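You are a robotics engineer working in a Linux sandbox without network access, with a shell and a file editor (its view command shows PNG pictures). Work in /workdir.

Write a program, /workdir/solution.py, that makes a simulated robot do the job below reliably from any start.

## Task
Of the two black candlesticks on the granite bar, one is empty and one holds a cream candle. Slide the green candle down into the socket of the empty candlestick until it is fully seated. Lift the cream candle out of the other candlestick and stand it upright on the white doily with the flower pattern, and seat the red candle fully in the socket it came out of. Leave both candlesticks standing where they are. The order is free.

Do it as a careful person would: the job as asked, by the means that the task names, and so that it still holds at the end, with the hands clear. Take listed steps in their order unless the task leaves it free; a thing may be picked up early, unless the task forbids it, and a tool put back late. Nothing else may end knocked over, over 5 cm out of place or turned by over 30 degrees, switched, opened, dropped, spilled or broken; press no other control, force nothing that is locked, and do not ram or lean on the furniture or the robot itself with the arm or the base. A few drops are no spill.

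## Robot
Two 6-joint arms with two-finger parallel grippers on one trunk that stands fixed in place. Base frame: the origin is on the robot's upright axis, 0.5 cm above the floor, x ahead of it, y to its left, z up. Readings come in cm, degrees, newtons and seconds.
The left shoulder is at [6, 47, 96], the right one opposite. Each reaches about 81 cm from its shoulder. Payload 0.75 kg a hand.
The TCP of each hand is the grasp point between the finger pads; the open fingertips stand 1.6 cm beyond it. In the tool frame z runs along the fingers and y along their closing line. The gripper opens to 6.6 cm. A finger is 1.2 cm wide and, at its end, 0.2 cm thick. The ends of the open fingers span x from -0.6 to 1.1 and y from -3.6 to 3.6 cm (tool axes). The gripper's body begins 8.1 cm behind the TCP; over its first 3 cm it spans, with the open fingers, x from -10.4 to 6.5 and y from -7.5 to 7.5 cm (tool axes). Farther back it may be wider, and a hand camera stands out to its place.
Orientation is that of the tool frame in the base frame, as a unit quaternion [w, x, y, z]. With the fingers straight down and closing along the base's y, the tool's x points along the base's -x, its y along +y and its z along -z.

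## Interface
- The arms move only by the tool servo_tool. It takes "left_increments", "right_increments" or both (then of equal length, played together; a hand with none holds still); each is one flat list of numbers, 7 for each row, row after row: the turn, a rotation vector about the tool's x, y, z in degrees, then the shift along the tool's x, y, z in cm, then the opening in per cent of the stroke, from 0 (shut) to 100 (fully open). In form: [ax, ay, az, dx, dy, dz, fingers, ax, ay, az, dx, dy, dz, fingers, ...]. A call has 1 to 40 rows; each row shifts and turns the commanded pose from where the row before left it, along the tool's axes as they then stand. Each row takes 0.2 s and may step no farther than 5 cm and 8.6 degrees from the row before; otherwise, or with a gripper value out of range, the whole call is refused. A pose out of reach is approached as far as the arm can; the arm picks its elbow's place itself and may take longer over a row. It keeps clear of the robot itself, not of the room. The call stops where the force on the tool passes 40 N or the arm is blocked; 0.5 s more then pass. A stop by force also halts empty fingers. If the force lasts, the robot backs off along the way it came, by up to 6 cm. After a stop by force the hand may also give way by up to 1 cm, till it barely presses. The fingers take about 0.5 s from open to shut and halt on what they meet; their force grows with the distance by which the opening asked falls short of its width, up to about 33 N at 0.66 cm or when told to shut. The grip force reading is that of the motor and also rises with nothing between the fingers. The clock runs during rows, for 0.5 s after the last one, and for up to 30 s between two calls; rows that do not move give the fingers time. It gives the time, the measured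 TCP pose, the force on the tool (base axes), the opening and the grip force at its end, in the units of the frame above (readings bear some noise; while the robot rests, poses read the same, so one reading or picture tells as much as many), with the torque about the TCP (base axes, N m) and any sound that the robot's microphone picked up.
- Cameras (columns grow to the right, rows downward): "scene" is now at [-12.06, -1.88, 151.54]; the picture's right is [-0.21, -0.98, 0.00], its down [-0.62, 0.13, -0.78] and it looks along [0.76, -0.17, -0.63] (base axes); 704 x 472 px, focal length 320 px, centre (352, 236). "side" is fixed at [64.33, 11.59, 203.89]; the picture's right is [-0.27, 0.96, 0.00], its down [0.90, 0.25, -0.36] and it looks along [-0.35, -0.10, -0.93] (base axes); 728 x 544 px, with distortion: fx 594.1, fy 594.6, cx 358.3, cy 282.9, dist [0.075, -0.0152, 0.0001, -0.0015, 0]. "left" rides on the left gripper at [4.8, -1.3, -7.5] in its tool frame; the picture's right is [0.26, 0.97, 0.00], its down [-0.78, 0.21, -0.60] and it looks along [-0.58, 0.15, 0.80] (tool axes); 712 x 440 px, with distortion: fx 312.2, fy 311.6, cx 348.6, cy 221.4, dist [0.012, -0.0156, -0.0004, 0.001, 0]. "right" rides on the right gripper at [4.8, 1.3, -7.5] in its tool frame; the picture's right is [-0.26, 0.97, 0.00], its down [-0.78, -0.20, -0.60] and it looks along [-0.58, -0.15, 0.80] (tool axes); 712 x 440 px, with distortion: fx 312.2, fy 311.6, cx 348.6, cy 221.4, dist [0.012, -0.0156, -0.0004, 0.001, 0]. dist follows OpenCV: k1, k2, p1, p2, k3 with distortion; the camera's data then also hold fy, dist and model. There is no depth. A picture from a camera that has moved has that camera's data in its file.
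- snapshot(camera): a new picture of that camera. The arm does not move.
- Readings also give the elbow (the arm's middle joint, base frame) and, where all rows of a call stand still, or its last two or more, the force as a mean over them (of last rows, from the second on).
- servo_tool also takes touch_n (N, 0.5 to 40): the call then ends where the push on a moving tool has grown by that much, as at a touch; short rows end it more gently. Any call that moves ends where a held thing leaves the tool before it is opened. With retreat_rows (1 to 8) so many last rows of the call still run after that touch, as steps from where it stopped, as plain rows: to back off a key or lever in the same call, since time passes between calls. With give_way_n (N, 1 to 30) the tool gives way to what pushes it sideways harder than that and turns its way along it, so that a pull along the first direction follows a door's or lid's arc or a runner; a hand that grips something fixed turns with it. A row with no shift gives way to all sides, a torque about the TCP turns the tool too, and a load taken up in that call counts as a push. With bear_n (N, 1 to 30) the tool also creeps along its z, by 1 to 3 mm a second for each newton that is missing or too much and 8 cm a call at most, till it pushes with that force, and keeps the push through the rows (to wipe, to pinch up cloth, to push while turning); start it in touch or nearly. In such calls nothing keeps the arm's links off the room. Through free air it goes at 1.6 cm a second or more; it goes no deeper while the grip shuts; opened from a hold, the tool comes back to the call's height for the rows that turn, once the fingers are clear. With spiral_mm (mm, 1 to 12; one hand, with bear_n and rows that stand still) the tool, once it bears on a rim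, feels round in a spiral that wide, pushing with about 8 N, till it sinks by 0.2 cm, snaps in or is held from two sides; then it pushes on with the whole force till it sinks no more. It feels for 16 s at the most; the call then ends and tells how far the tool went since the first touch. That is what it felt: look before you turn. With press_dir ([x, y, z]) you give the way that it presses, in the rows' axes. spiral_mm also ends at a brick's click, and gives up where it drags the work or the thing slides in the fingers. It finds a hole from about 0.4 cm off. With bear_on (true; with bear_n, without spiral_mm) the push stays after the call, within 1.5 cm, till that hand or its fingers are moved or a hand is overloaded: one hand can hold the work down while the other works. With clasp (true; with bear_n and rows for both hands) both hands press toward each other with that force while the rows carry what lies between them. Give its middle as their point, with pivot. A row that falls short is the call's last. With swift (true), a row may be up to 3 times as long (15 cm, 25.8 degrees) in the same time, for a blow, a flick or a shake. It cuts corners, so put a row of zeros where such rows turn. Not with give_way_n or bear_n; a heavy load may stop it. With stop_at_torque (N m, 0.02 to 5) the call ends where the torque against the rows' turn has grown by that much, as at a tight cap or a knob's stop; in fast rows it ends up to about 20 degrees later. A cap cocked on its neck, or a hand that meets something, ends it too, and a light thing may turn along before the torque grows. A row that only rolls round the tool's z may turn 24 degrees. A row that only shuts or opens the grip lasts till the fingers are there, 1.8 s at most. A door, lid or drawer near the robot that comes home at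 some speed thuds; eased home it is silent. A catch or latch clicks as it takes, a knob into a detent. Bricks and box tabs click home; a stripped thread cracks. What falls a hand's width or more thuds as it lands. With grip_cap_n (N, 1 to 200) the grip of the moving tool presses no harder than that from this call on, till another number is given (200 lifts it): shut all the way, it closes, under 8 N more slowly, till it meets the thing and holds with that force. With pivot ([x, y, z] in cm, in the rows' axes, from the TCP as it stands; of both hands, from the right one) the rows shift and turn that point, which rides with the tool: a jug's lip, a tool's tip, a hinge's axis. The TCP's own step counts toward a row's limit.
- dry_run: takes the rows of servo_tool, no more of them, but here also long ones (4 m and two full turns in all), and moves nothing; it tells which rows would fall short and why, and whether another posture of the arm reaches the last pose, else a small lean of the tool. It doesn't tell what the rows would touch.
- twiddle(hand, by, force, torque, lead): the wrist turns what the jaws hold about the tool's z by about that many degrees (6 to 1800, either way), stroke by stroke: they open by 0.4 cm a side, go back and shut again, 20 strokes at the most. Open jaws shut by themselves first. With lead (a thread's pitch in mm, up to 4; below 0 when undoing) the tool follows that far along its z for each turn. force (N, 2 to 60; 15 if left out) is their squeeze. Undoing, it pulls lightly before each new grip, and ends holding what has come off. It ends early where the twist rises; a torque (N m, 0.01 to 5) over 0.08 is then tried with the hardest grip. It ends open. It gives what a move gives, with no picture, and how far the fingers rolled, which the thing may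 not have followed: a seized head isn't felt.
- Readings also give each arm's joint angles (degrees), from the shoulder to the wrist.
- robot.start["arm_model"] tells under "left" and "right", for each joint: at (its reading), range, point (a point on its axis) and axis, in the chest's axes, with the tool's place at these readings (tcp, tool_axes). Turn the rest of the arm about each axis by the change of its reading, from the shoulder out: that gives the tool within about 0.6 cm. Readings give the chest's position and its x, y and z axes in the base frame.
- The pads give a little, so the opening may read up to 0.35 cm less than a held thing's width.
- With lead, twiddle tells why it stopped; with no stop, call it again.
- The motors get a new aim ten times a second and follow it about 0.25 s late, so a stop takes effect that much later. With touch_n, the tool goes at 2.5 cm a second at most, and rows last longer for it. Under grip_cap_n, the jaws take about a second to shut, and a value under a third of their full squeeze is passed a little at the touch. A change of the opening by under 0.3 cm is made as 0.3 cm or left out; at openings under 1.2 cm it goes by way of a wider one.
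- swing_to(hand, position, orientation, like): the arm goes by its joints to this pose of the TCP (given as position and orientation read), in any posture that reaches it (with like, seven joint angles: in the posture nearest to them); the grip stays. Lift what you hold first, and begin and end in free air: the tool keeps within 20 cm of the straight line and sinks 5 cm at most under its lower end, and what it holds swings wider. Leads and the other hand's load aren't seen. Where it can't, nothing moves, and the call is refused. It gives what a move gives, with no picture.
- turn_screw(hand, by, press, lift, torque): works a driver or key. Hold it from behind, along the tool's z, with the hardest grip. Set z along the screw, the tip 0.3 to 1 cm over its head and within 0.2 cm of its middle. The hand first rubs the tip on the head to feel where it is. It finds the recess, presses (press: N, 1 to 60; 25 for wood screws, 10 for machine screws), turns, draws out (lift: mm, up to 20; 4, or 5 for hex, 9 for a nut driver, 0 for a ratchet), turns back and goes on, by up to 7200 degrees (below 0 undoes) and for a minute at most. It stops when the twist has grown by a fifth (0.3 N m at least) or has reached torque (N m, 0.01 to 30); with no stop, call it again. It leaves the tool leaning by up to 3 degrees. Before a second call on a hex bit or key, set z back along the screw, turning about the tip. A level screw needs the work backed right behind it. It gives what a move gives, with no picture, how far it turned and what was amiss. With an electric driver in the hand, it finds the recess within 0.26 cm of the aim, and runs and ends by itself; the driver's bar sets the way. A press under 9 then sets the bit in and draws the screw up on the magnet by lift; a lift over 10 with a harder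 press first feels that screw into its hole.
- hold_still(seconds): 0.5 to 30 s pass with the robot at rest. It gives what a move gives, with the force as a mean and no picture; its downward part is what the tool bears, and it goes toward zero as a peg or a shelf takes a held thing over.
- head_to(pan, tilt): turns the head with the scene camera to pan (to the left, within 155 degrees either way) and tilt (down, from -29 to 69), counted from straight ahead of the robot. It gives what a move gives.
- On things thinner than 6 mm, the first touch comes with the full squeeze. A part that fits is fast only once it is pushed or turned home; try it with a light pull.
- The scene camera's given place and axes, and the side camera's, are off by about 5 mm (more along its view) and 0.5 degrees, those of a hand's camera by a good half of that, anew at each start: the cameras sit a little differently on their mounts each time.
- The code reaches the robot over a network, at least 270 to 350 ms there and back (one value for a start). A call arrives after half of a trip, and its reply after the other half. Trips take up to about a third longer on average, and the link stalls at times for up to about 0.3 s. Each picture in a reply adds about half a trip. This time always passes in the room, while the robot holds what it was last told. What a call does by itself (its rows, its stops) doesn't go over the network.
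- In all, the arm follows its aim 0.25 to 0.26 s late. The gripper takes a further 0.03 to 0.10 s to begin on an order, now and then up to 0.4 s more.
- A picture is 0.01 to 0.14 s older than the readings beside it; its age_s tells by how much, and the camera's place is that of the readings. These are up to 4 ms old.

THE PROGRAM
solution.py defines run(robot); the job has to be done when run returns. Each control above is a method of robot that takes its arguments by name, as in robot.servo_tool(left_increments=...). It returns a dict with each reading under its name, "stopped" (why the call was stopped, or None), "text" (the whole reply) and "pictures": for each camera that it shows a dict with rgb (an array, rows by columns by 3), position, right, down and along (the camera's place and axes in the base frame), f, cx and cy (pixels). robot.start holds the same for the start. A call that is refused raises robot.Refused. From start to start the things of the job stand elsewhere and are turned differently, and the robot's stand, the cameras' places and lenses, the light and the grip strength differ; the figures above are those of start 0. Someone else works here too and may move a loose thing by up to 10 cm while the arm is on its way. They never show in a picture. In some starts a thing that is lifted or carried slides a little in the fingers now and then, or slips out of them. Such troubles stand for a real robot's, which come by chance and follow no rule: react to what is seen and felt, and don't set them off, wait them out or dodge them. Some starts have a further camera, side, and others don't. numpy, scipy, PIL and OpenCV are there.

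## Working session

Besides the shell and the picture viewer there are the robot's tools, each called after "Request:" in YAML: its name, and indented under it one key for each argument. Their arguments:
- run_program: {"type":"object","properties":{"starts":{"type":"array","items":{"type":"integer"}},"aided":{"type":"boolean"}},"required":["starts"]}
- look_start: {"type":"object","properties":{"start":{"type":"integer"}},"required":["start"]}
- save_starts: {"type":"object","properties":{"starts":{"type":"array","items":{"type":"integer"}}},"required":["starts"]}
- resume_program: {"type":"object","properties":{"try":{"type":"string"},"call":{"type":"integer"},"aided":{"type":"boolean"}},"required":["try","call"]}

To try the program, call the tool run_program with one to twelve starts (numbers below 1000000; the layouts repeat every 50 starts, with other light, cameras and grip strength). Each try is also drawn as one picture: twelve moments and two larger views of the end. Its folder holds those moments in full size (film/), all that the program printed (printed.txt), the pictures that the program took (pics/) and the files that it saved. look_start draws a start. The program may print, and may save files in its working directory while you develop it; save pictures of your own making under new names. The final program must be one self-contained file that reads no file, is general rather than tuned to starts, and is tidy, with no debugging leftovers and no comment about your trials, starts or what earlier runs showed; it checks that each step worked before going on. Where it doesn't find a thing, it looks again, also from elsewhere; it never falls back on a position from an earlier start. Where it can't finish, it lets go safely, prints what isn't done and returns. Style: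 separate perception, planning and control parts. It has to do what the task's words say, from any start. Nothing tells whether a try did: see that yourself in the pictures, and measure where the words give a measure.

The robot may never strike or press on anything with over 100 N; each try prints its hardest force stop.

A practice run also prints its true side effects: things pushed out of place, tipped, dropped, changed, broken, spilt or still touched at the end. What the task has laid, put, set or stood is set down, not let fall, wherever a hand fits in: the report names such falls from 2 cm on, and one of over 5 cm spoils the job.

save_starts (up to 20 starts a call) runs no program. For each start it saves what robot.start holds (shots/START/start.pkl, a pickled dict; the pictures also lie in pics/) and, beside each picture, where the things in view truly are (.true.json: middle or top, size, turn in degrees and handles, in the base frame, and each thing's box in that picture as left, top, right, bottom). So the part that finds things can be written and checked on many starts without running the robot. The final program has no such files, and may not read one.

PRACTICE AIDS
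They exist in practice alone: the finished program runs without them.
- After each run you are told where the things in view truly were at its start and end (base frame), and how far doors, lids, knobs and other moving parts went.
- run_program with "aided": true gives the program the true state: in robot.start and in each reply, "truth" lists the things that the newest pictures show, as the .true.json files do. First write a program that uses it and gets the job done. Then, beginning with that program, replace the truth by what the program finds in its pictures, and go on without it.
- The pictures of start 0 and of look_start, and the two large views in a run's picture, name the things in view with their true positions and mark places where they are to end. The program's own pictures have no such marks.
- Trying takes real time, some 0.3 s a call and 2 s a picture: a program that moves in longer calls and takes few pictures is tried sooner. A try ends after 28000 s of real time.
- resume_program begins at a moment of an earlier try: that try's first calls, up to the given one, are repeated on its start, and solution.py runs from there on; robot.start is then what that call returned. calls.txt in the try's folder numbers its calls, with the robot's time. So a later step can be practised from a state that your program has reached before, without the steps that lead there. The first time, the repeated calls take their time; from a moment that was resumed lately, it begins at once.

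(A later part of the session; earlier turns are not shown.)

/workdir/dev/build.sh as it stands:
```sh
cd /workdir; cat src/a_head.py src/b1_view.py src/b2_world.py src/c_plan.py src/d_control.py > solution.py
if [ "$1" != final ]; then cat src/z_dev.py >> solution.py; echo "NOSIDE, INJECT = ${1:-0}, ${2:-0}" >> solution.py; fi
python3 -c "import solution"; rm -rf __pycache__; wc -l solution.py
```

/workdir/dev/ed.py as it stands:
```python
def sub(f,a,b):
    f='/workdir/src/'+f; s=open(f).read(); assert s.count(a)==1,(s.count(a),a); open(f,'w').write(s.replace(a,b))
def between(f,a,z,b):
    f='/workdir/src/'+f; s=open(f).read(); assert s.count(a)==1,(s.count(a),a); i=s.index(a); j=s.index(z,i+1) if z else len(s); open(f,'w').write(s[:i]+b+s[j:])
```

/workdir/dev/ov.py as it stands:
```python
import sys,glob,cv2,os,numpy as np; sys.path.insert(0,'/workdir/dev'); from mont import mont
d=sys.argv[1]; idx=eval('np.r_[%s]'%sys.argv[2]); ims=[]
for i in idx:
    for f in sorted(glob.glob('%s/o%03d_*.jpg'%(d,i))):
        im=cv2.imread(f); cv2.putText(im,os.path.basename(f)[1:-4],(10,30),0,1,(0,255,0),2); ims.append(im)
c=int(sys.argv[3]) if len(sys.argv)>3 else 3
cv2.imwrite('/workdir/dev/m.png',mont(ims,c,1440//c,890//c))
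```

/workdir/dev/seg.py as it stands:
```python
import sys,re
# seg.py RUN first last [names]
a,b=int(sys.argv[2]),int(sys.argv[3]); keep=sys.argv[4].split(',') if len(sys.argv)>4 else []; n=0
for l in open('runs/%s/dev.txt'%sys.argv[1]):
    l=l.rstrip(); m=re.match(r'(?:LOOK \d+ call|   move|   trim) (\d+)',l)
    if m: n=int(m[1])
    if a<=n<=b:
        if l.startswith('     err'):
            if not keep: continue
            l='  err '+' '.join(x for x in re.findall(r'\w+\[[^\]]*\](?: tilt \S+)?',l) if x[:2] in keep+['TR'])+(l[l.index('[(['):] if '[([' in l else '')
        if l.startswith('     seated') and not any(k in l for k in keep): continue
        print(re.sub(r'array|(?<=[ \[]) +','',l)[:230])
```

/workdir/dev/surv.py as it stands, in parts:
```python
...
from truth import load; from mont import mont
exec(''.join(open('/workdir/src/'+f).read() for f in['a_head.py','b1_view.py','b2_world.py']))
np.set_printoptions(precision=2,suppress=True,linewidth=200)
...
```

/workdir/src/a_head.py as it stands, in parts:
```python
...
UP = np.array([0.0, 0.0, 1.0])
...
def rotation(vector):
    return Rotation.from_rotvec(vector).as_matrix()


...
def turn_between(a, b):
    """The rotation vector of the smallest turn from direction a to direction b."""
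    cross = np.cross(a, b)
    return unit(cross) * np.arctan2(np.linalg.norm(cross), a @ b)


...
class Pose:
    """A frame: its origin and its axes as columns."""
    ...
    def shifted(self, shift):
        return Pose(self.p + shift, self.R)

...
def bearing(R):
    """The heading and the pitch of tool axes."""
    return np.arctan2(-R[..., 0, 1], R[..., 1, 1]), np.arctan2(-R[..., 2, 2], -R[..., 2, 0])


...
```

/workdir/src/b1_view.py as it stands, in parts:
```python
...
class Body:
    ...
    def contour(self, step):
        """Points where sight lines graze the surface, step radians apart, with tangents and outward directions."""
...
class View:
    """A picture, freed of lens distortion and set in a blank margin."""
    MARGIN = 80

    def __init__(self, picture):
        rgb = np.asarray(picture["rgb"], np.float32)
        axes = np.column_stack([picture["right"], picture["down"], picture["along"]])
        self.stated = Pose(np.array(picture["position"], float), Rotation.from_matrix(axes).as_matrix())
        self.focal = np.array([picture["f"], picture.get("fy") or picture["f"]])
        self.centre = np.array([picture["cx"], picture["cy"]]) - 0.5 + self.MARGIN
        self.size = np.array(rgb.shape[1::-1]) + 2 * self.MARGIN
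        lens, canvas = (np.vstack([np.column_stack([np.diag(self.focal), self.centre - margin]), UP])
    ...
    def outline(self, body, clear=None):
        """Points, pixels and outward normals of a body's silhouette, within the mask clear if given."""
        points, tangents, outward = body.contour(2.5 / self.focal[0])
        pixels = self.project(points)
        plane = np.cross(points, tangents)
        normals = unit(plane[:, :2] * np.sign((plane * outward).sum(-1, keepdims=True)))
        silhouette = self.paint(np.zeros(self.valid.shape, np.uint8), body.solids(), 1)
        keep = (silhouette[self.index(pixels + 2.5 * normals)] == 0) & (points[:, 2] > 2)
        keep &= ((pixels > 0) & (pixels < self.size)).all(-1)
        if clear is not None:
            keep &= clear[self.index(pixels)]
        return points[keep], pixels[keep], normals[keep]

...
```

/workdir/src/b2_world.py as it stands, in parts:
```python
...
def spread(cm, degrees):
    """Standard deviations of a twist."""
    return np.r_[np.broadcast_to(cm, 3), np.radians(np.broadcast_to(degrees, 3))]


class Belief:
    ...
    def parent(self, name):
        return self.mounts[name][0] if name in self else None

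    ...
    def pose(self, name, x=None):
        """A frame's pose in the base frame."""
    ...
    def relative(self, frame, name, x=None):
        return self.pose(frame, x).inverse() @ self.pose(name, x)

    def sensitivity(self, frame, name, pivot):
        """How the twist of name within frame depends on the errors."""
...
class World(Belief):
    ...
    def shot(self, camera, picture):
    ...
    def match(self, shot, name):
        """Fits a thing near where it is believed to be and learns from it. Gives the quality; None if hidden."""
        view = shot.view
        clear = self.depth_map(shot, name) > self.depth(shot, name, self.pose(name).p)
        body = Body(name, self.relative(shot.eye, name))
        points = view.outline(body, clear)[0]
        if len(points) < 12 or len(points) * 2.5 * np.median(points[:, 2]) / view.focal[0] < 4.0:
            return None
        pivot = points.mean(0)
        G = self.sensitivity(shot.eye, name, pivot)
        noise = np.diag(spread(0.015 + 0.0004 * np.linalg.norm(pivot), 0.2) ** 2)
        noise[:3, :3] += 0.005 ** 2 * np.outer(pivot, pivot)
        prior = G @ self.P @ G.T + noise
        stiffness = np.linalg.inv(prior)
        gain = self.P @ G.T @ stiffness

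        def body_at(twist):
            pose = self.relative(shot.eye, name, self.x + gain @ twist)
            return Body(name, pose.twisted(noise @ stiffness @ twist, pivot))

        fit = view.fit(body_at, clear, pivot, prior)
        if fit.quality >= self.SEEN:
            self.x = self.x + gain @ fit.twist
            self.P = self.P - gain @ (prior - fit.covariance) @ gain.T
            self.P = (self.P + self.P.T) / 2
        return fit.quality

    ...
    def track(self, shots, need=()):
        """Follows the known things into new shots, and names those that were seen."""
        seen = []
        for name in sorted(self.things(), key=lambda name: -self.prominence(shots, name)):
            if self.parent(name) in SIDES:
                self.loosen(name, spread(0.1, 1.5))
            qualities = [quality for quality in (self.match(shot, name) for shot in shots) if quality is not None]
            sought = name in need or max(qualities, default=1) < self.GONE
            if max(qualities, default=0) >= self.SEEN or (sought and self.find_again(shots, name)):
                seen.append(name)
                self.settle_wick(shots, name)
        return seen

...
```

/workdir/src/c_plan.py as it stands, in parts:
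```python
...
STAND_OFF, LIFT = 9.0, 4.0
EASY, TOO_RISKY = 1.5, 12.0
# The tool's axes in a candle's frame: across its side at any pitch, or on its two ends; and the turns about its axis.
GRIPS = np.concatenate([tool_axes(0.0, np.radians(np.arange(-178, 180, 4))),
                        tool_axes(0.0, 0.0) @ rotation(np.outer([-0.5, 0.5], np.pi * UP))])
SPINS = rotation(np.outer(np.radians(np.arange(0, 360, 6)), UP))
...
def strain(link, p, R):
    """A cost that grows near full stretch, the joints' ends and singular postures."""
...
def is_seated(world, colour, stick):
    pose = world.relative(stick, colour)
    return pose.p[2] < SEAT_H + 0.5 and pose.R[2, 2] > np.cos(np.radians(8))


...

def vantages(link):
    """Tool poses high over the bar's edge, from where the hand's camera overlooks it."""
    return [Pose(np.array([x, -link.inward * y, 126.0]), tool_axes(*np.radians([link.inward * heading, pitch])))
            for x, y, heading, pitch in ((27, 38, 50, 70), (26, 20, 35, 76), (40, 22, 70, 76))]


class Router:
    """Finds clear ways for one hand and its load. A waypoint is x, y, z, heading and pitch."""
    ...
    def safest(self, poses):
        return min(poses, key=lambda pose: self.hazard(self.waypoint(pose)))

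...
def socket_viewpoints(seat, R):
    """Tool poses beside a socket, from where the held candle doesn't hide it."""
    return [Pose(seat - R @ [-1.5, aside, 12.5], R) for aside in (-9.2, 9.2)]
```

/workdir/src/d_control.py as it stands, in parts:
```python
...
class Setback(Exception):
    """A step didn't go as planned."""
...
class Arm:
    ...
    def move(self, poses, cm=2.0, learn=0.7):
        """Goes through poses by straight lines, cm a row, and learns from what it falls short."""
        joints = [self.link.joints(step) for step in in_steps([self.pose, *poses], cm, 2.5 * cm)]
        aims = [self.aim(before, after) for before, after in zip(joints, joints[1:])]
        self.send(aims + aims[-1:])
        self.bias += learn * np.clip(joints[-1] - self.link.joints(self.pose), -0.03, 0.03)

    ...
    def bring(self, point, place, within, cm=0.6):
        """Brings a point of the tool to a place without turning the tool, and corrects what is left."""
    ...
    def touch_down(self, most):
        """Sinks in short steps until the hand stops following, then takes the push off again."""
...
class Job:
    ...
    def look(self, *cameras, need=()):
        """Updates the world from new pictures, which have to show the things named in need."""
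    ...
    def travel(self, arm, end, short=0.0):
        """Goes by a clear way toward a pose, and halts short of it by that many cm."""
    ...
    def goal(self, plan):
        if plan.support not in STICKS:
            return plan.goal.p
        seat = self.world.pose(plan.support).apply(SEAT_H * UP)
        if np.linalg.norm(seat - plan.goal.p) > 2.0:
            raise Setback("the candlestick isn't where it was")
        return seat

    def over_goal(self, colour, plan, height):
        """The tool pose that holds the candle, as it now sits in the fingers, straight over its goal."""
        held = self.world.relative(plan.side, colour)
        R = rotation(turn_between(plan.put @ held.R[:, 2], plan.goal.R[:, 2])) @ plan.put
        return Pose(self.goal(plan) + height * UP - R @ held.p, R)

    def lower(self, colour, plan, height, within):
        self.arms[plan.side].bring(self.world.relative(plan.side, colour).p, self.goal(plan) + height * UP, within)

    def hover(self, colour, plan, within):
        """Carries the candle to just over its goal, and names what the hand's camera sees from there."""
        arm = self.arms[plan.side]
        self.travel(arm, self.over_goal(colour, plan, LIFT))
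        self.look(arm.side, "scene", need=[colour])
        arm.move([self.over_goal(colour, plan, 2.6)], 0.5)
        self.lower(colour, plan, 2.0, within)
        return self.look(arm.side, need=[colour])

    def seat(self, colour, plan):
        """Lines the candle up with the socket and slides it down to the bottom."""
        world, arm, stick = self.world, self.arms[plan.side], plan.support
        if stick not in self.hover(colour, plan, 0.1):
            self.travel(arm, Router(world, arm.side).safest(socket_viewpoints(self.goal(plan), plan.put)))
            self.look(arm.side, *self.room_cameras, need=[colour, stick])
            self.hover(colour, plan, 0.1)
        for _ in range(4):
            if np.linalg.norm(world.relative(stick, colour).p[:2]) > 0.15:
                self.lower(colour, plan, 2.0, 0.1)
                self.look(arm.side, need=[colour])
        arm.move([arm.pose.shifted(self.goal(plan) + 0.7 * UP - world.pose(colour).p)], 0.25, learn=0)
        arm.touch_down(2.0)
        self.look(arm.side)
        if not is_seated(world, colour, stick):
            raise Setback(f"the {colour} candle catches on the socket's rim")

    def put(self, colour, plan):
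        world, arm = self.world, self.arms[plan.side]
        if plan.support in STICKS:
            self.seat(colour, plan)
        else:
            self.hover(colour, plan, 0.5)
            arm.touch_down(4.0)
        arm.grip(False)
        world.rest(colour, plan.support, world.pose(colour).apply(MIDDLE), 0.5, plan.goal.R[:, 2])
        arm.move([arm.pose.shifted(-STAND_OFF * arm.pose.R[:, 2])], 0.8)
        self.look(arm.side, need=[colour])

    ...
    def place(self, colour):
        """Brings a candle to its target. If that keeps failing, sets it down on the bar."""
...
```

```bash
cd /workdir && mkdir -p old/v3 && cp src/*.py old/v3/ && cd dev && python3 - <<'E'
from ed import *
# perception: how much outline is needed grows with the uncertainty
between('b2_world.py','''        if len(points) < 12 or len(points) * 2.5''','''        stiffness = np.linalg.inv(prior)''','''        if len(points) < 12:
            return None
        pivot = points.mean(0)
        G = self.sensitivity(shot.eye, name, pivot)
        noise = np.diag(spread(0.015 + 0.0004 * np.linalg.norm(pivot), 0.2) ** 2)
        noise[:3, :3] += 0.005 ** 2 * np.outer(pivot, pivot)
        prior = G @ self.P @ G.T + noise
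        visible_cm = len(points) * view.SPACING * np.median(points[:, 2]) / view.focal[0]
        if visible_cm < min(1.0 + 5 * np.sqrt(prior[:3, :3].max()), 7.0):
            return None
''')
sub('b2_world.py','''Gives the quality; None if hidden."""''','''

        Gives the quality, or None if too little of it shows. The less sure its place, the more has to show.
        """''')
sub('b2_world.py','learns from it. \n','learns from it.\n')
sub('b1_view.py','''    MARGIN = 80
''','''    MARGIN, SPACING = 80, 2.5
''')
sub('b1_view.py','body.contour(2.5 / self.focal[0])','body.contour(self.SPACING / self.focal[0])')
sub('b2_world.py','''            sought = name in need or max(qualities, default=1) < self.GONE
''','''            sought = name in need or (self.parent(name) == "bar" and max(qualities, default=1) < self.GONE)
''')
# planning
sub('c_plan.py','np.cos(np.radians(8))','np.cos(np.radians(10))')
sub('c_plan.py','''def vantages(link):''','''def carrying_pose(world, colour, plan, foot):
    """The tool pose that brings a candle, as it now sits in the fingers, to a place. At full stretch it may lean."""
    held = world.relative(plan.side, colour)
    leans = np.radians([0, 2, 4, 6])
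    R = rotation(turn_between(plan.put @ held.R[:, 2], plan.goal.R[:, 2])) @ plan.put
    R = R @ rotation(np.outer(leans, [0, -1, 0]))
    p = foot - R @ held.p
    best = (strain(world.links[plan.side], p, R) + 10 * leans).argmin()
    return Pose(p[best], R[best])


def vantages(link):''')
# control
between('d_control.py','''    def over_goal(self''','''    def put(self''','''    def lower(self, colour, plan, height, within):
        self.arms[plan.side].bring(self.world.relative(plan.side, colour).p, self.goal(plan) + height * UP, within)

    def sink(self, colour, plan, height):
        arm = self.arms[plan.side]
        arm.move([arm.pose.shifted((self.goal(plan) - self.world.pose(colour).p + height) * UP)], 0.25, learn=0)

    def hover(self, colour, plan):
        """Carries the candle to just over its goal, and names what the hand's camera sees from there."""
        arm = self.arms[plan.side]
        self.travel(arm, carrying_pose(self.world, colour, plan, self.goal(plan) + LIFT * UP))
        self.look(arm.side, "scene", need=[colour])
        arm.move([carrying_pose(self.world, colour, plan, self.goal(plan) + 2.9 * UP)], 0.5)
        self.lower(colour, plan, 2.4, 0.4)
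        return self.look(arm.side, need=[colour])

    def seat(self, colour, plan):
        """Lines the candle up with the socket and slides it down to the bottom."""
        world, arm, stick = self.world, self.arms[plan.side], plan.support
        if bearing(plan.put)[1] < SHALLOW or stick not in self.hover(colour, plan):
            self.travel(arm, Router(world, arm.side).safest(socket_viewpoints(self.goal(plan), plan.put)))
            self.look(arm.side, *self.room_cameras, need=[colour, stick])
            self.hover(colour, plan)
        self.sink(colour, plan, 1.9)
        for _ in range(3):
            if np.linalg.norm(world.relative(stick, colour).p[:2]) > 0.12:
                self.lower(colour, plan, 1.9, 0.08)
                self.look(arm.side, need=[colour])
        self.sink(colour, plan, 0.7)
        arm.touch_down(2.0)
        self.look(arm.side)
        if not is_seated(world, colour, stick):
            raise Setback(f"the {colour} candle catches on the socket's rim")

''')
sub('d_control.py','self.hover(colour, plan, 0.5)','self.hover(colour, plan)')
sub('c_plan.py','''EASY, TOO_RISKY = 1.5, 12.0
''','''EASY, TOO_RISKY = 1.5, 12.0
# Below this pitch of the fingers, a socket right under the held candle is out of the hand camera's picture.
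SHALLOW = np.radians(32)
''')
E
cd .. && bash dev/build.sh 1 && bash dev/two.sh dev/surv.py scene | awk '{print $1,$3,$5,$7,$9,$11,$13,$14,$15}' | column -c 200
```

```text
1429 solution.pybash: column: command not found
```

```bash
cd /workdir && cat /tmp/a.txt /tmp/b.txt | awk '{printf "%s %s %s %s %s %s %s %s%s | ", $1,$3,$5,$7,$9,$11,$13,$14,$15} NR%3==0{print ""}'
```

```text
0 0.8 0.7 0.7 0.7 XXX 1.6 [-27.1.] | 1 1.0 1.1 1.1 1.0 1.1 1.4 [-28.1.] | 2 0.5 0.5 0.5 0.5 0.6 0.9 [-27.1.] | 
3 0.6 0.6 0.6 0.7 0.9 1.2 [-28.1.] | 4 1.2 1.4 1.2 1.2 1.5 1.8 [-27.0.] | 5 0.7 0.7 0.7 0.7 0.7 1.4 [-27.1.] | 
6 0.3 0.1 0.1 0.3 0.2 0.4 [-26.2.] | 7 1.0 1.3 1.0 1.1 1.1 1.6 [-26.1.] | 8 0.6 0.7 0.6 0.6 0.7 0.6 [-27.-0.] | 
9 1.1 1.2 1.1 1.3 1.0 0.6 [-26.1.] | 10 1.4 1.6 1.4 1.4 1.6 2.7 [-28.1.] | 11 0.9 0.7 0.7 0.9 0.9 0.7 [-27.2.] | 
12 1.0 1.1 1.0 1.0 1.2 1.4 [-27.2.] | 13 0.1 0.1 0.1 0.1 0.3 0.1 [-26.1.] | 14 0.9 0.8 0.8 0.9 1.1 1.9 [-28.1.] | 
15 0.8 0.8 0.8 0.9 0.9 0.4 [-26.2.] | 16 1.8 1.6 1.6 1.7 1.8 1.8 [-26.1.] | 17 1.3 1.3 1.3 1.1 1.3 1.9 [-27.4.] | 
18 0.9 1.0 0.9 0.9 1.0 1.7 [-26.2.] | 19 0.5 0.3 0.5 0.4 0.4 0.7 [-26.2.] | 20 0.9 0.7 0.7 0.8 0.9 1.1 [-26.1.] | 
21 0.9 0.9 0.9 0.9 0.9 1.0 [-27.1.] | 22 0.4 0.5 0.4 0.4 0.5 0.6 [-28.0.] | 23 0.9 1.1 0.9 0.8 1.1 1.6 [-27.2.] | 
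24 0.3 0.3 0.3 0.2 0.4 1.1 [-27.1.] | 25 0.4 0.4 0.4 0.5 0.5 1.1 [-28.2.] | 26 0.8 0.8 0.8 0.9 1.1 1.8 [-27.2.] | 
27 0.7 0.6 0.6 0.8 0.5 1.2 [-26.1.] | 28 0.8 0.7 0.7 0.9 0.9 0.8 [-27.1.] | 29 0.9 0.9 0.9 0.9 0.9 0.8 [-27.1.] | 
30 1.4 1.2 1.2 1.2 1.4 1.6 [-26.3.] | 31 0.9 0.6 0.6 0.7 0.7 1.5 [-27.2.] | 32 1.3 0.8 0.8 1.1 1.0 2.1 [-28.2.] | 
33 0.7 0.6 0.6 0.6 0.9 1.0 [-26.2.] | 34 1.5 1.7 1.5 1.6 1.7 2.2 [-28.3.] | 35 0.7 0.6 0.6 0.5 0.7 1.3 [-27.1.] | 
36 0.4 0.4 0.4 0.3 0.5 0.6 [-26.1.] | 37 0.6 0.8 0.6 0.7 0.8 0.5 [-26.3.] | 38 0.1 0.3 0.3 0.3 0.1 0.3 [-27.-0.] | 
39 0.2 0.3 0.2 0.3 0.1 0.2 [-26.2.] | 
```

Request:
run_program:
  starts: [15,17,27,11]
  aided: true

```text
start 15: the program ran to its end; ended at 332 s after 178 calls; force stops 0; side effects: none; picture: runs/013_start15/film.png
truly, at the start (base frame, cm): votive candle middle [36.9, 4.1, 89.5], turned -51.0 degrees; candlestick socket top [56.9, -2.9, 111.9], turned -111.0 degrees; votive candle middle [37.5, -6.8, 114.7], turned -174.0 degrees; lace doily middle [53.1, -33.4, 86.8], its own corners [[35.8, -16.1, 86.8], [41.8, -53.8, 86.9], [69.5, -50.3, 86.8], [63.5, -12.6, 86.8]], 100% lying open; votive candle middle [41.3, -24.8, 89.6], turned -85.0 degrees; candlestick socket top [37.5, -6.8, 111.9], turned -174.0 degrees; village magnet middle [23.6, -65.3, 122.3], turned -175.0 degrees; souvenir magnet middle [14.5, -66.1, 117.5], turned -175.0 degrees; water bottle middle [46.8, -58.4, 103.9], turned -125.0 degrees; village magnet middle [22.2, -65.3, 131.5], turned -175.0 degrees; lid middle [39.9, -71.1, 116.1], turned -85.0 degrees; village magnet middle [15.5, -66.0, 127.1], turned -175.0 degrees; village magnet middle [24.3, -65.1, 138.1], turned -175.0 degrees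; round magnet middle [7.6, -66.5, 122.0], turned -175.0 degrees; village magnet middle [14.5, -66.1, 134.2], turned -175.0 degrees; water bottle middle [39.9, -71.1, 101.7], turned -85.0 degrees
truly, at the end (base frame, cm): votive candle middle [57.0, -2.9, 114.7], turned 6.0 degrees; candlestick socket top [56.9, -2.9, 111.9], turned -111.0 degrees; votive candle middle [53.1, -33.2, 89.6], turned 170.0 degrees; lace doily middle [53.1, -33.4, 86.8], its own corners [[35.8, -16.1, 86.8], [41.8, -53.8, 86.9], [69.5, -50.3, 86.8], [63.5, -12.6, 86.8]], 100% lying open; votive candle middle [37.4, -6.9, 114.7], turned -36.0 degrees; candlestick socket top [37.5, -6.8, 111.9], turned -175.0 degrees; village magnet middle [23.6, -65.3, 122.3], turned -175.0 degrees; village magnet middle [22.2, -65.3, 131.5], turned -175.0 degrees; village magnet middle [24.3, -65.1, 138.1], turned -175.0 degrees; village magnet middle [15.5, -66.0, 127.1], turned -175.0 degrees; souvenir magnet middle [14.5, -66.1, 117.5], turned -175.0 degrees; village magnet middle [14.5, -66.1, 134.2], turned -175.0 degrees; flower magnet middle [21.7, -65.4, 145.8], turned -175.0 degrees; round magnet middle [7.6, -66.5, 122.0], turned -175.0 degrees; round magnet middle [7.5, -66.5, 132.6], turned -175.0 degrees; flower magnet middle [13.9, -66.0, 144.5], turned -175.0 degrees
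[15] Setback: stopped in row 6 (right hand): the held thing left the tool; the commanded pose is now the measured one
[79] Setback: the green candle catches on the socket's rim
[91] Setback: the green candle catches on the socket's rim
[94] Setback: green: not seen where it should be
[178] Done: the green and red candles are seated and the cream one stands on the doily.
[178] end t=330 cpu=38

start 17: the program ran to its end; ended at 199 s after 108 calls; force stops 0; side effects: none; picture: runs/013_start17/film.png
truly, at the start (base frame, cm): votive candle middle [43.3, 4.2, 89.7], turned -114.0 degrees; candlestick socket top [54.7, -3.2, 112.1], turned -51.0 degrees; votive candle middle [43.5, -8.9, 114.9], turned -137.0 degrees; lace doily middle [66.2, -25.5, 87.0], its own corners [[42.2, -20.7, 87.0], [68.1, -48.7, 87.1], [89.2, -30.5, 87.0], [63.2, -2.5, 87.0]], 100% lying open; votive candle middle [51.6, -24.9, 89.7], turned -51.0 degrees; candlestick socket top [43.5, -8.9, 112.1], turned -137.0 degrees; village magnet middle [53.0, -73.5, 127.3], turned -141.0 degrees; village magnet middle [59.3, -68.4, 122.5], turned -141.0 degrees; flower magnet middle [40.6, -83.4, 117.0], turned -141.0 degrees; flower magnet middle [40.8, -83.3, 122.8], turned -141.0 degrees; village magnet middle [58.1, -69.2, 131.7], turned -141.0 degrees; round magnet middle [46.7, -78.4, 132.8], turned -141.0 degrees; village magnet middle [52.3, -74.1, 134.4], turned -141.0 degrees; flower magnet middle [40.6, -83.5, 131.8], turned -141.0 degrees; round magnet middle [34.8, -87.8, 123.3], turned -141.0 degrees; village magnet middle [59.8, -67.8, 138.3], turned -141.0 degrees
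truly, at the end (base frame, cm): votive candle middle [54.6, -3.3, 114.9], turned -43.0 degrees; candlestick socket top [54.7, -3.2, 112.1], turned -51.0 degrees; votive candle middle [65.3, -26.0, 89.7], turned -125.0 degrees; lace doily middle [66.2, -25.5, 87.0], its own corners [[42.2, -20.7, 87.0], [68.1, -48.7, 87.1], [89.2, -30.5, 87.0], [63.2, -2.5, 87.0]], 100% lying open; votive candle middle [43.5, -9.0, 114.9], turned -51.0 degrees; candlestick socket top [43.5, -8.9, 112.1], turned -137.0 degrees; candlestick middle [43.5, -8.9, 100.2], turned -137.0 degrees; village magnet middle [53.0, -73.5, 127.3], turned -141.0 degrees; village magnet middle [58.1, -69.2, 131.7], turned -141.0 degrees; village magnet middle [59.3, -68.4, 122.5], turned -141.0 degrees
[108] Done: the green and red candles are seated and the cream one stands on the doily.
[108] end t=197 cpu=23

start 27: the program ran to its end; ended at 195 s after 105 calls; force stops 0; side effects: none; picture: runs/013_start27/film.png
truly, at the start (base frame, cm): votive candle middle [39.9, 5.3, 89.0], turned -19.0 degrees; candlestick socket top [58.2, 3.9, 111.3], turned 132.0 degrees; votive candle middle [46.0, -5.4, 114.2], turned 4.0 degrees; lace doily middle [59.0, -30.4, 86.3], its own corners [[41.5, -13.3, 86.3], [48.0, -50.9, 86.4], [75.6, -47.1, 86.3], [69.2, -9.5, 86.3]], 100% lying open; votive candle middle [47.2, -21.9, 89.0], turned -84.0 degrees; candlestick socket top [46.0, -5.4, 111.3], turned 4.0 degrees; village magnet middle [29.9, -62.6, 121.7], turned -174.0 degrees; souvenir magnet middle [20.8, -63.5, 117.0], turned -174.0 degrees; village magnet middle [21.8, -63.4, 126.6], turned -174.0 degrees; village magnet middle [28.5, -62.6, 130.9], turned -174.0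 degrees; lid middle [53.0, -55.5, 120.1], turned -124.0 degrees; village magnet middle [30.6, -62.4, 137.5], turned -174.0 degrees; lid middle [46.2, -68.2, 115.6], turned -84.0 degrees; water bottle middle [53.0, -55.5, 103.4], turned -124.0 degrees; water bottle middle [46.2, -68.2, 101.1], turned -84.0 degrees; lid middle [63.8, -58.5, 118.6], turned -144.0 degrees
truly, at the end (base frame, cm): votive candle middle [58.1, 3.8, 114.2], turned 24.0 degrees; candlestick socket top [58.2, 3.9, 111.4], turned 132.0 degrees; votive candle middle [59.4, -30.2, 89.0], turned -6.0 degrees; lace doily middle [59.0, -30.4, 86.3], its own corners [[41.5, -13.3, 86.3], [48.0, -50.9, 86.4], [75.6, -47.1, 86.3], [69.2, -9.5, 86.3]], 100% lying open; votive candle middle [46.0, -5.5, 114.2], turned -42.0 degrees; candlestick socket top [46.0, -5.4, 111.4], turned 4.0 degrees; village magnet middle [28.5, -62.6, 130.9], turned -174.0 degrees; village magnet middle [29.9, -62.6, 121.7], turned -174.0 degrees; village magnet middle [21.8, -63.4, 126.6], turned -174.0 degrees; souvenir magnet middle [20.8, -63.5, 117.0], turned -174.0 degrees; lid middle [53.0, -55.5, 120.1], turned -124.0 degrees; flower magnet middle [6.0, -65.0, 116.2], turned -174.0 degrees; lid middle [46.2, -68.2, 115.6], turned -84.0 degrees; freezer door middle [6.3, -68.0, 137.9], turned to 0.0 degrees (shut 0.0, open 110.0); water bottle middle [53.0, -55.5, 103.4], turned -124.0 degrees; lid middle [63.8, -58.5, 118.6], turned -144.0 degrees
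truly, parts that move: freezer door turns from 0 (shut) to 110 (open) degrees: 0 at the start, 0 to 0 on the way, 0 at the end
[37] Setback: the green candle isn't as planned for
[105] Done: the green and red candles are seated and the cream one stands on the doily.
[105] end t=193 cpu=22

start 11: the program ran to its end; ended at 212 s after 109 calls; force stops 0; side effects: none; picture: runs/013_start11/film.png
truly, at the start (base frame, cm): votive candle middle [36.5, 4.8, 90.4], turned -6.0 degrees; candlestick socket top [49.5, 9.4, 112.8], turned -24.0 degrees; votive candle middle [36.1, -8.5, 115.6], turned -36.0 degrees; lace doily middle [69.3, -16.2, 87.7], its own corners [[44.8, -15.1, 87.7], [74.7, -38.8, 87.8], [92.8, -17.6, 87.7], [62.9, 6.1, 87.7]], 100% lying open; votive candle middle [54.8, -17.8, 90.4], turned -43.0 degrees; candlestick socket top [36.1, -8.5, 112.8], turned -36.0 degrees; souvenir magnet middle [62.8, -66.4, 118.4], turned -133.0 degrees; village magnet middle [63.6, -65.6, 128.0], turned -133.0 degrees; round magnet middle [47.7, -82.6, 124.0], turned -133.0 degrees; round magnet middle [58.0, -71.4, 133.5], turned -133.0 degrees; flower magnet middle [52.7, -77.4, 132.5], turned -133.0 degrees; village magnet middle [69.0, -59.7, 123.1], turned -133.0 degrees; round magnet middle [44.1, -86.5, 119.0], turned -133.0 degrees; candlestick middle [36.1, -8.5, 100.9], turned -36.0 degrees; village magnet middle [62.9, -66.3, 135.1], turned -133.0 degrees; round magnet middle [43.5, -87.1, 124.9], turned -133.0 degrees
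truly, at the end (base frame, cm): votive candle middle [49.5, 9.4, 115.6], turned -20.0 degrees; candlestick socket top [49.5, 9.4, 112.8], turned -24.0 degrees; votive candle middle [70.9, -20.7, 90.4], turned -66.0 degrees; lace doily middle [69.3, -16.2, 87.7], its own corners [[44.8, -15.1, 87.7], [74.7, -38.8, 87.8], [92.8, -17.6, 87.7], [62.9, 6.1, 87.7]], 100% lying open; votive candle middle [36.1, -8.5, 115.6], turned -28.0 degrees; candlestick socket top [36.1, -8.5, 112.8], turned -36.0 degrees; candlestick middle [36.1, -8.5, 100.9], turned -36.0 degrees; candlestick middle [49.5, 9.4, 100.9], turned -24.0 degrees
[34] Setback: no safe way to handle the cream candle
[34] Setback: no safe way to handle the cream candle
[34] Setback: no safe way to handle the cream candle
[34] Setback: no safe way to handle the cream candle
[34] Setback: no safe way to handle the cream candle
[34] Setback: no safe way to handle the cream candle
[34] Setback: no safe way to handle the cream candle
[103] Setback: no safe way to handle the cream candle
[103] Setback: no safe way to handle the cream candle
[103] Setback: no safe way to handle the cream candle
[103] Setback: no safe way to handle the cream candle
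[103] Setback: no safe way to handle the cream candle
[103] Setback: no safe way to handle the cream candle
[103] Setback: no safe way to handle the cream candle
[103] Setback: no safe way to handle the cream candle
[106] Setback: no safe way to handle the cream candle
[106] Setback: no safe way to handle the cream candle
[106] Setback: no safe way to handle the cream candle
[106] Setback: no safe way to handle the cream candle
[106] Setback: no safe way to handle the cream candle
[106] Setback: no safe way to handle the cream candle
[106] Setback: no safe way to handle the cream candle
[106] Setback: no safe way to handle the cream candle
[109] Not done: the cream candle isn't in its place
[109] end t=193 cpu=37
```

```bash
cd /workdir && python3 dev/seg.py 013_start11 17 40 cr | cut -c1-200 | grep -v 'no safe\|PLAN' | head -40; echo; python3 dev/seg.py 013_start15 56 135 gr,fi | cut -c1-150; n=$(grep -E '^LOOK .* call 34 ' runs/013_start11/dev.txt | cut -d' ' -f2); python3 dev/ov.py runs/013_start11 $n-1,$n 2
```

```text
LOOK 5 call 17 t=30 cr/ri 0.58, se/ri 0.57
 err cr[0.11 0. 0.36] tilt 1/0 TRUE[0. 0.1 3.95]
 held [0.29 0.08 3.75] pitch 41.5 roll -0.3 [([-0.04, 0.05, 3.99])]
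 route inset 8 risk 0.07
 move 18 r 6 to [71.4 -20.9 96. ] off [0.18 -0.26 -0.11] -+---+ F30
LOOK 6 call 20 t=38 cr/ri 0.59, se/sc 0.69, fi/sc 0.67, gr/sc 0.84, re/sc 0.78
 err cr[0.24 -0.36 0.15] tilt 1/1
 held [0.27 0.09 3.75] pitch 41.4 roll 0.3 []
 move 21 r 1 to [71.4 -20.9 94.9] off [0.15 -0.2 0.1 ] +++--+ F9
 move 22 r 1 to [71.4 -21. 94.4] off [0.08 -0.08 0.03] +++--+ F9
LOOK 7 call 23 t=43 cr/ri 0.59
 err cr[0.23 -0.27 0.18] tilt 0/0
 held [0.26 0.09 3.75] pitch 41.4 roll 0.3 []
 move 24 r 1 to [71.5 -21. 94.1] off [-0.07 -0.09 -0.09] +++--- F11
 move 25 r 1 to [71.5 -21. 93.7] off [-0.07 0.02 -0.13] ++++-- F5
 move 26 r 1 to [71.5 -21. 93.3] off [-0.11 0. 0.01] ++++-- F8
 move 27 r 1 to [71.5 -21. 92.9] off [-0.16 -0.01 -0.28] ++++-- F12
 move 28 r 1 to [71.5 -21. 92.5] off [-0.14 0.01 0.03] ++++-- F8
 move 29 r 1 to [71.5 -21. 92.1] off [-0.12 0.04 -0.04] ++++-- F6
 move 30 r 1 to [71.5 -21. 91.7] off [-0.1 -0. -0.07] +++--- F8
 move 31 r 1 to [71.5 -21. 91.3] off [-0.02 0.03 0.32] ++++-- F7
 grip False 6.59
 move 33 r 1 to [65.3 -23.7 97.5] off [-0.17 0.32 0.81] +-++-- F25
LOOK 8 call 34 t=60 cr/ri 0.29, cr/ri 0.28, cr/ri 0.17, cr/ri 0.33, cr/ri 0.28
 err cr[19.99 -12.73 0.34]
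 route risk 0.00
 move 35 r 6 to [27. -38. 126.] off [-0.1 0.16 -0.12] ---++- F12
 route risk 0.18
 move 36 l 19 to [30.5 18.1 102. ] off [0.08 0.27 0.05] -+++-- F5
LOOK 9 call 38 t=76 fi/le 0.70, fi/sc 0.68, se/le 0.44, se/sc 0.70, gr/le 0.80, gr/sc 0.84, re/sc 0.78, cr/sc 0.18
 err cr[19.98 -12.64 0.33]
 route risk 0.18
 move 39 l 6 to [30.6 8.5 97.4] off [0.03 0.08 0.06] ++++-- F7
LOOK 10 call 40 t=82 fi/le 0.75, gr/le 0.67, se/le 0.66, cr/le 0.12, re/le 0.00, re/le 0.00, re/le 0.00, re/le 0.16
 err cr[19.95 -12.49 0.31]

 move 56 r 1 to [32.7 4.8 93.1] off [0.09 0.32 0.41] -++--+ F4
LOOK 17 call 57 t=106 fi/ri 0.69, se/ri 0.69, gr/ri 0.76, cr/ri 0.50, re/ri 0.59
 err fi[-0.2 0.36 0.44] gr[-0.17 0.27 0.48]
 move 58 r 1 to [33.2 4.7 92.9] off [-0.01 0.03 0.35] --+--+ F26
 move 59 r 1 to [33.2 4.7 92.9] off [0.15 0.04 0.05] -++--+ F7
 move 60 r 1 to [36.9 4.3 91.1] off [-0.13 0.1 0.11] -+---+ F10
LOOK 18 call 61 t=112 fi/ri 0.70, gr/ri 0.57, se/ri 0.75
 err fi[-0.24 0.33 0.44] gr[-0.18 0.24 0.47]
 trim 62 [0.16 -0.14 -0.12]
 grip True 5.21
 move 64 r 1 to [36.8 4.3 91.6] off [-0.01 0.02 -0.43] ---++- F11
 move 65 r 1 to [36.8 4.3 92.9] off [-0.06 -0.17 -0.15] ---++- F9
 move 66 r 1 to [36.8 4.3 94.9] off [-0.04 -0.07 -0.09] ---++- F10
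LOOK 19 call 67 t=122 fi/ri 0.70, gr/ri 0.60, se/ri 0.63
 err fi[-0.24 0.33 0.44] gr[-0.14 0.18 0.46] tilt 0/0
 held [0.13 -0.01 3.72] pitch 26.1 roll -1.2 []
 route inset -1 risk 0.78
 move 68 r 6 to [54. -17.4 116.5] off [-0.21 -0.17 -0.27] -+++-- F5
LOOK 20 call 70 t=131 fi/ri 0.59, fi/sc 0.66, gr/ri 0.67, se/sc 0.52, re/sc 0.77, cr/sc 0.49
 err fi[-0.25 0.31 0.4 ] gr[-0.16 0.23 0.32] tilt 0/0
 held [0.12 -0.02 3.74] pitch 26.1 roll -1.3 []
 route inset 17 risk 1.75
 move 71 r 6 to [56.6 -2.6 120. ] off [0.04 -0.36 0.31] +-++-- F31
LOOK 21 call 73 t=137 gr/ri 0.65, fi/ri 0.00, fi/sc 0.69, se/sc 0.52, cr/sc 0.48, re/sc 0.77
 err fi[-0.25 0.31 0.4 ] gr[-0.17 0.19 0.35] tilt 2/2 TRUE[-0.1 -0.3 4.35]
 held [0.12 -0.01 3.75] pitch 26.1 roll -1.2 [([0.05, -0.34, 4.31])]
 move 74 r 1 to [56.7 -2.5 118.9] off [0.12 0.03 -0.22] ++-++- F16
LOOK 22 call 75 t=141 gr/ri 0.68, fi/ri 0.61
 err fi[-0.25 0.3 0.38] gr[-0.11 0.28 0.31] tilt 0/1 TRUE[0. 0.1 2.75]
 held [0.11 -0. 3.74] pitch 26.5 roll -1.1 [([0.13, 0.08, 2.68])]
 move 76 r 1 to [56.9 -2.4 117.9] off [-0.21 0.03 0.34] +-++-- F36
 move 77 r 1 to [56.7 -2.4 116.7] off [-0.22 -0.06 0.72] +-++-- F34
 move 78 r 1 to [56.4 -2.5 117. ] off [-0.24 -0.15 0.46] +-++-- F33
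LOOK 23 call 79 t=147 fi/ri 0.62, gr/ri 0.72
 err fi[-0.25 0.3 0.37] gr[-0.16 0.28 0.29] tilt 2/2 TRUE[-0.6 -0.1 1.55]
 held [0.13 -0.02 3.78] pitch 25.9 roll -1.5 [([-0.44, -0.13, 1.47])]
## Setback: the green candle catches on the socket's rim
PLAN green right cost 0.95 [42. 25.] [42. 26.] first candlestick [56.65 -2.6 112.27] axes [-0.03 0. 1. ] [0. 0. 1.]
 route inset 15 risk 0.66
 move 80 r 6 to [54. -17.4 116.4] off [-0.26 -0.03 -0.22] ++++-- F7
LOOK 24 call 82 t=154 fi/ri 0.58, fi/sc 0.65, gr/ri 0.66, se/sc 0.51, cr/sc 0.49, re/sc 0.77
 err fi[-0.25 0.29 0.37] gr[-0.07 0.3 0.26] tilt 1/1
 held [0.1 -0.01 3.76] pitch 26.1 roll -1.4 []
 route inset 17 risk 1.74
 move 83 r 6 to [56.6 -2.6 120. ] off [0.03 -0.25 0.72] +-++-- F34
LOOK 25 call 85 t=161 gr/ri 0.65, se/sc 0.52, fi/sc 0.68, cr/sc 0.48, re/sc 0.77
 err fi[-0.25 0.29 0.37] gr[-0.18 0.29 0.34] tilt 3/3 TRUE[-0.1 -0.3 4.75]
 held [0.1 -0.01 3.76] pitch 26.1 roll -1.3 [([0.07, -0.21, 4.72])]
 move 86 r 1 to [56.7 -2.5 118.9] off [0.18 0.21 -0.67] ++-++- F35
LOOK 26 call 87 t=164 gr/ri 0.64, fi/ri 0.60
 err fi[-0.25 0.29 0.36] gr[-0.15 0.28 0.28] tilt 0/1 TRUE[0.1 0.2 2.35]
 held [0.1 0. 3.76] pitch 26.2 roll -1.1 [([0.18, 0.18, 2.26])]
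 move 88 r 1 to [56.9 -2.3 117.9] off [-0.17 -0.12 0.27] +-++-- F37
 move 89 r 1 to [56.7 -2.5 116.7] off [-0.07 -0.08 0.44] +-++-- F34
 move 90 r 1 to [56.7 -2.5 116.8] off [-0.12 -0.09 0.34] +-++-- F36
LOOK 27 call 91 t=170 fi/ri 0.50, gr/ri 0.72
 err fi[-0.15 0.29 0.36] gr[-0.14 0.29 0.24] tilt 0/1 TRUE[-0.2 -0.1 1.15]
 held [0.14 -0. 3.79] pitch 26.2 roll -1.2 [([-0.18, -0.12, 1.03])]
## Setback: the green candle catches on the socket's rim
PLAN green right cost 0.58 [41. 26.] [6. 26.] bar [66. -18. 87.12] axes [-0. 0.01 1. ] [0. 0. 1.]
 route inset 8 risk 0.88
 move 92 r 6 to [66.1 -18. 94.9] off [0.02 0.32 0.01] -+---+ F18
LOOK 28 call 94 t=181 gr/ri 0.20, gr/ri 0.25, fi/sc 0.65, se/sc 0.54, re/sc 0.76, cr/sc 0.46
 err fi[-0.25 0.29 0.36] gr[-0.18 0.32 0.88] tilt 0/5
 held [0.14 -0. 3.79] pitch 26.2 roll -1.2 []
## Setback: green: not seen where it should be
PLAN green right cost 0.81 [6. 26.] [-30. 26.] bar [42. -42. 87.12] axes [0. -0. 1.] [0. 0. 1.]
 route inset 7 risk 0.04
 move 95 r 6 to [42.1 -42.1 94.9] off [0.09 0.14 0.06] +++-++ F6
LOOK 29 call 97 t=189 gr/ri 0.18, gr/ri 0.72, se/sc 0.52, fi/sc 0.66, cr/ri 0.31, cr/sc 0.47, re/sc 0.77
 err fi[-0.25 0.29 0.36] gr[-0.03 0.26 0.36] tilt 9/8
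 held [0.36 -0.01 4.72] pitch 34.5 roll -0.2 []
 move 98 r 1 to [42.3 -42.2 94.7] off [-0.17 0.1 -0.09] ---+-- F11
 move 99 r 1 to [42.3 -42.2 94.2] off [-0.03 0.02 -0.12] -++--+ F5
LOOK 30 call 100 t=194 gr/ri 0.79, cr/ri 0.40
 err fi[-0.25 0.29 0.36] gr[0.01 0.24 0.28] tilt 0/1
 held [0.36 -0.01 4.73] pitch 34.4 roll -0.2 []
 move 101 r 1 to [42.2 -42.1 93.7] off [0.03 -0. -0.03] -++--+ F5
 move 102 r 1 to [42.2 -42.1 93.3] off [0.08 0.01 0.07] +++--+ F6
 move 103 r 1 to [42.2 -42.1 92.9] off [0.09 -0. 0.06] +++--+ F6
 move 104 r 1 to [42.2 -42.1 92.5] off [0.09 0.02 0.08] +++--+ F6
 move 105 r 1 to [42.2 -42.1 92.1] off [0.15 0.03 0.16] +++--+ F6
 move 106 r 1 to [42.2 -42.1 91.7] off [0.13 -0. 0.14] +++--+ F8
 move 107 r 1 to [42.2 -42.1 91.3] off [0.28 0.07 0.48] +++--+ F9
 grip False 6.6
 move 109 r 1 to [35.9 -38.4 96.7] off [0.04 -0.2 -0.03] +--++- F11
LOOK 31 call 110 t=211 gr/ri 0.78, cr/ri 0.43
 err fi[-0.25 0.3 0.34] gr[0.08 0.21 0.23] tilt 0/1
PLAN green right cost 1.48 [-30. 26.] [42. 26.] first candlestick [56.65 -2.6 112.24] axes [0. 0. 1.] [0. 0. 1.]
 route risk 0.07
 move 111 r 6 to [35.2 -37.9 94.9] off [0.05 0.16 0.15] -++--+ F8
LOOK 32 call 112 t=215 gr/ri 0.68, cr/ri 0.36
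 err fi[-0.26 0.29 0.33] gr[0.05 0.23 0.21] tilt 0/1
 move 113 r 1 to [38.6 -39.9 92.9] off [0.05 0.08 0.05] -+---+ F11
LOOK 33 call 114 t=218 gr/ri 0.64, cr/ri 0.58
 err fi[-0.27 0.29 0.34] gr[0.03 0.23 0.22] tilt 0/1
 move 115 r 1 to [39. -40.2 92.7] off [0.04 0.1 0.04] -++--+ F8
 move 116 r 1 to [42.3 -42.1 90.9] off [-0.04 -0.11 0.11] -+---+ F12
LOOK 34 call 117 t=223 gr/ri 0.64, cr/ri 0.55
 err fi[-0.27 0.28 0.35] gr[0.02 0.25 0.24] tilt 0/1
 grip True 5.12
 move 119 r 1 to [42.4 -42. 91.7] off [-0.2 -0.08 -0.11] ---+-- F12
 move 120 r 1 to [42.4 -42. 93. ] off [-0. -0.06 -0.13] ---++- F12
 move 121 r 1 to [42.4 -42. 95. ] off [0.02 -0.1 -0.07] ---+-- F12
LOOK 35 call 122 t=230 gr/ri 0.70, cr/ri 0.27
 err fi[-0.26 0.29 0.36] gr[0.03 0.3 0.19] tilt 0/1
 held [0.45 -0.22 3.96] pitch 26.1 roll 0.3 []
 route inset 8 risk 0.00
 move 123 r 6 to [54. -17.4 116.4] off [-0.22 -0.24 0.31] -+-++- F18
LOOK 36 call 125 t=237 fi/ri 0.54, fi/sc 0.66, gr/ri 0.57, se/sc 0.52, cr/sc 0.49, re/sc 0.77
 err fi[-0.25 0.29 0.36] gr[-0. 0.42 0.17] tilt 4/5
 held [0.84 -0.5 4.06] pitch 28.3 roll -0.7 []
 route inset 17 risk 1.84
 move 126 r 6 to [57.1 -2.3 120.4] off [-0.13 -0.55 0.91] +-++-- F33
LOOK 37 call 128 t=243 gr/ri 0.64, se/sc 0.52, fi/sc 0.67, re/sc 0.77, cr/sc 0.49
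 err fi[-0.25 0.29 0.35] gr[-0.27 0.34 0.18] tilt 8/9 TRUE[-0.4 -0.9 5.05]
 held [1.02 -0.55 4.02] pitch 30.2 roll 0.1 [([-0.13, -0.58, 4.9 ])]
 move 129 r 1 to [57.2 -2.1 119.3] off [0.31 -0.08 -0.57] ++--++ F34
LOOK 38 call 130 t=247 gr/ri 0.72
 err fi[-0.25 0.29 0.35] gr[-0.27 0.31 0.23] tilt 6/6 TRUE[0.1 -0.3 2.45]
 held [1.03 -0.57 4.01] pitch 30.6 roll 0.0 [([0.31, -0.11, 2.34])]
 move 131 r 1 to [57.5 -2.2 118.3] off [-0.09 -0.15 0.28] +-+--+ F38
 trim 132 [-0.25 0.26 -0.28]
 trim 133 [0.16 -0.08 -0.1 ]
 move 134 r 1 to [57.2 -2.1 118.3] off [0. -0.11 0.23] --+--+ F37
 trim 135 [-0.02 0.12 -0.23]
```

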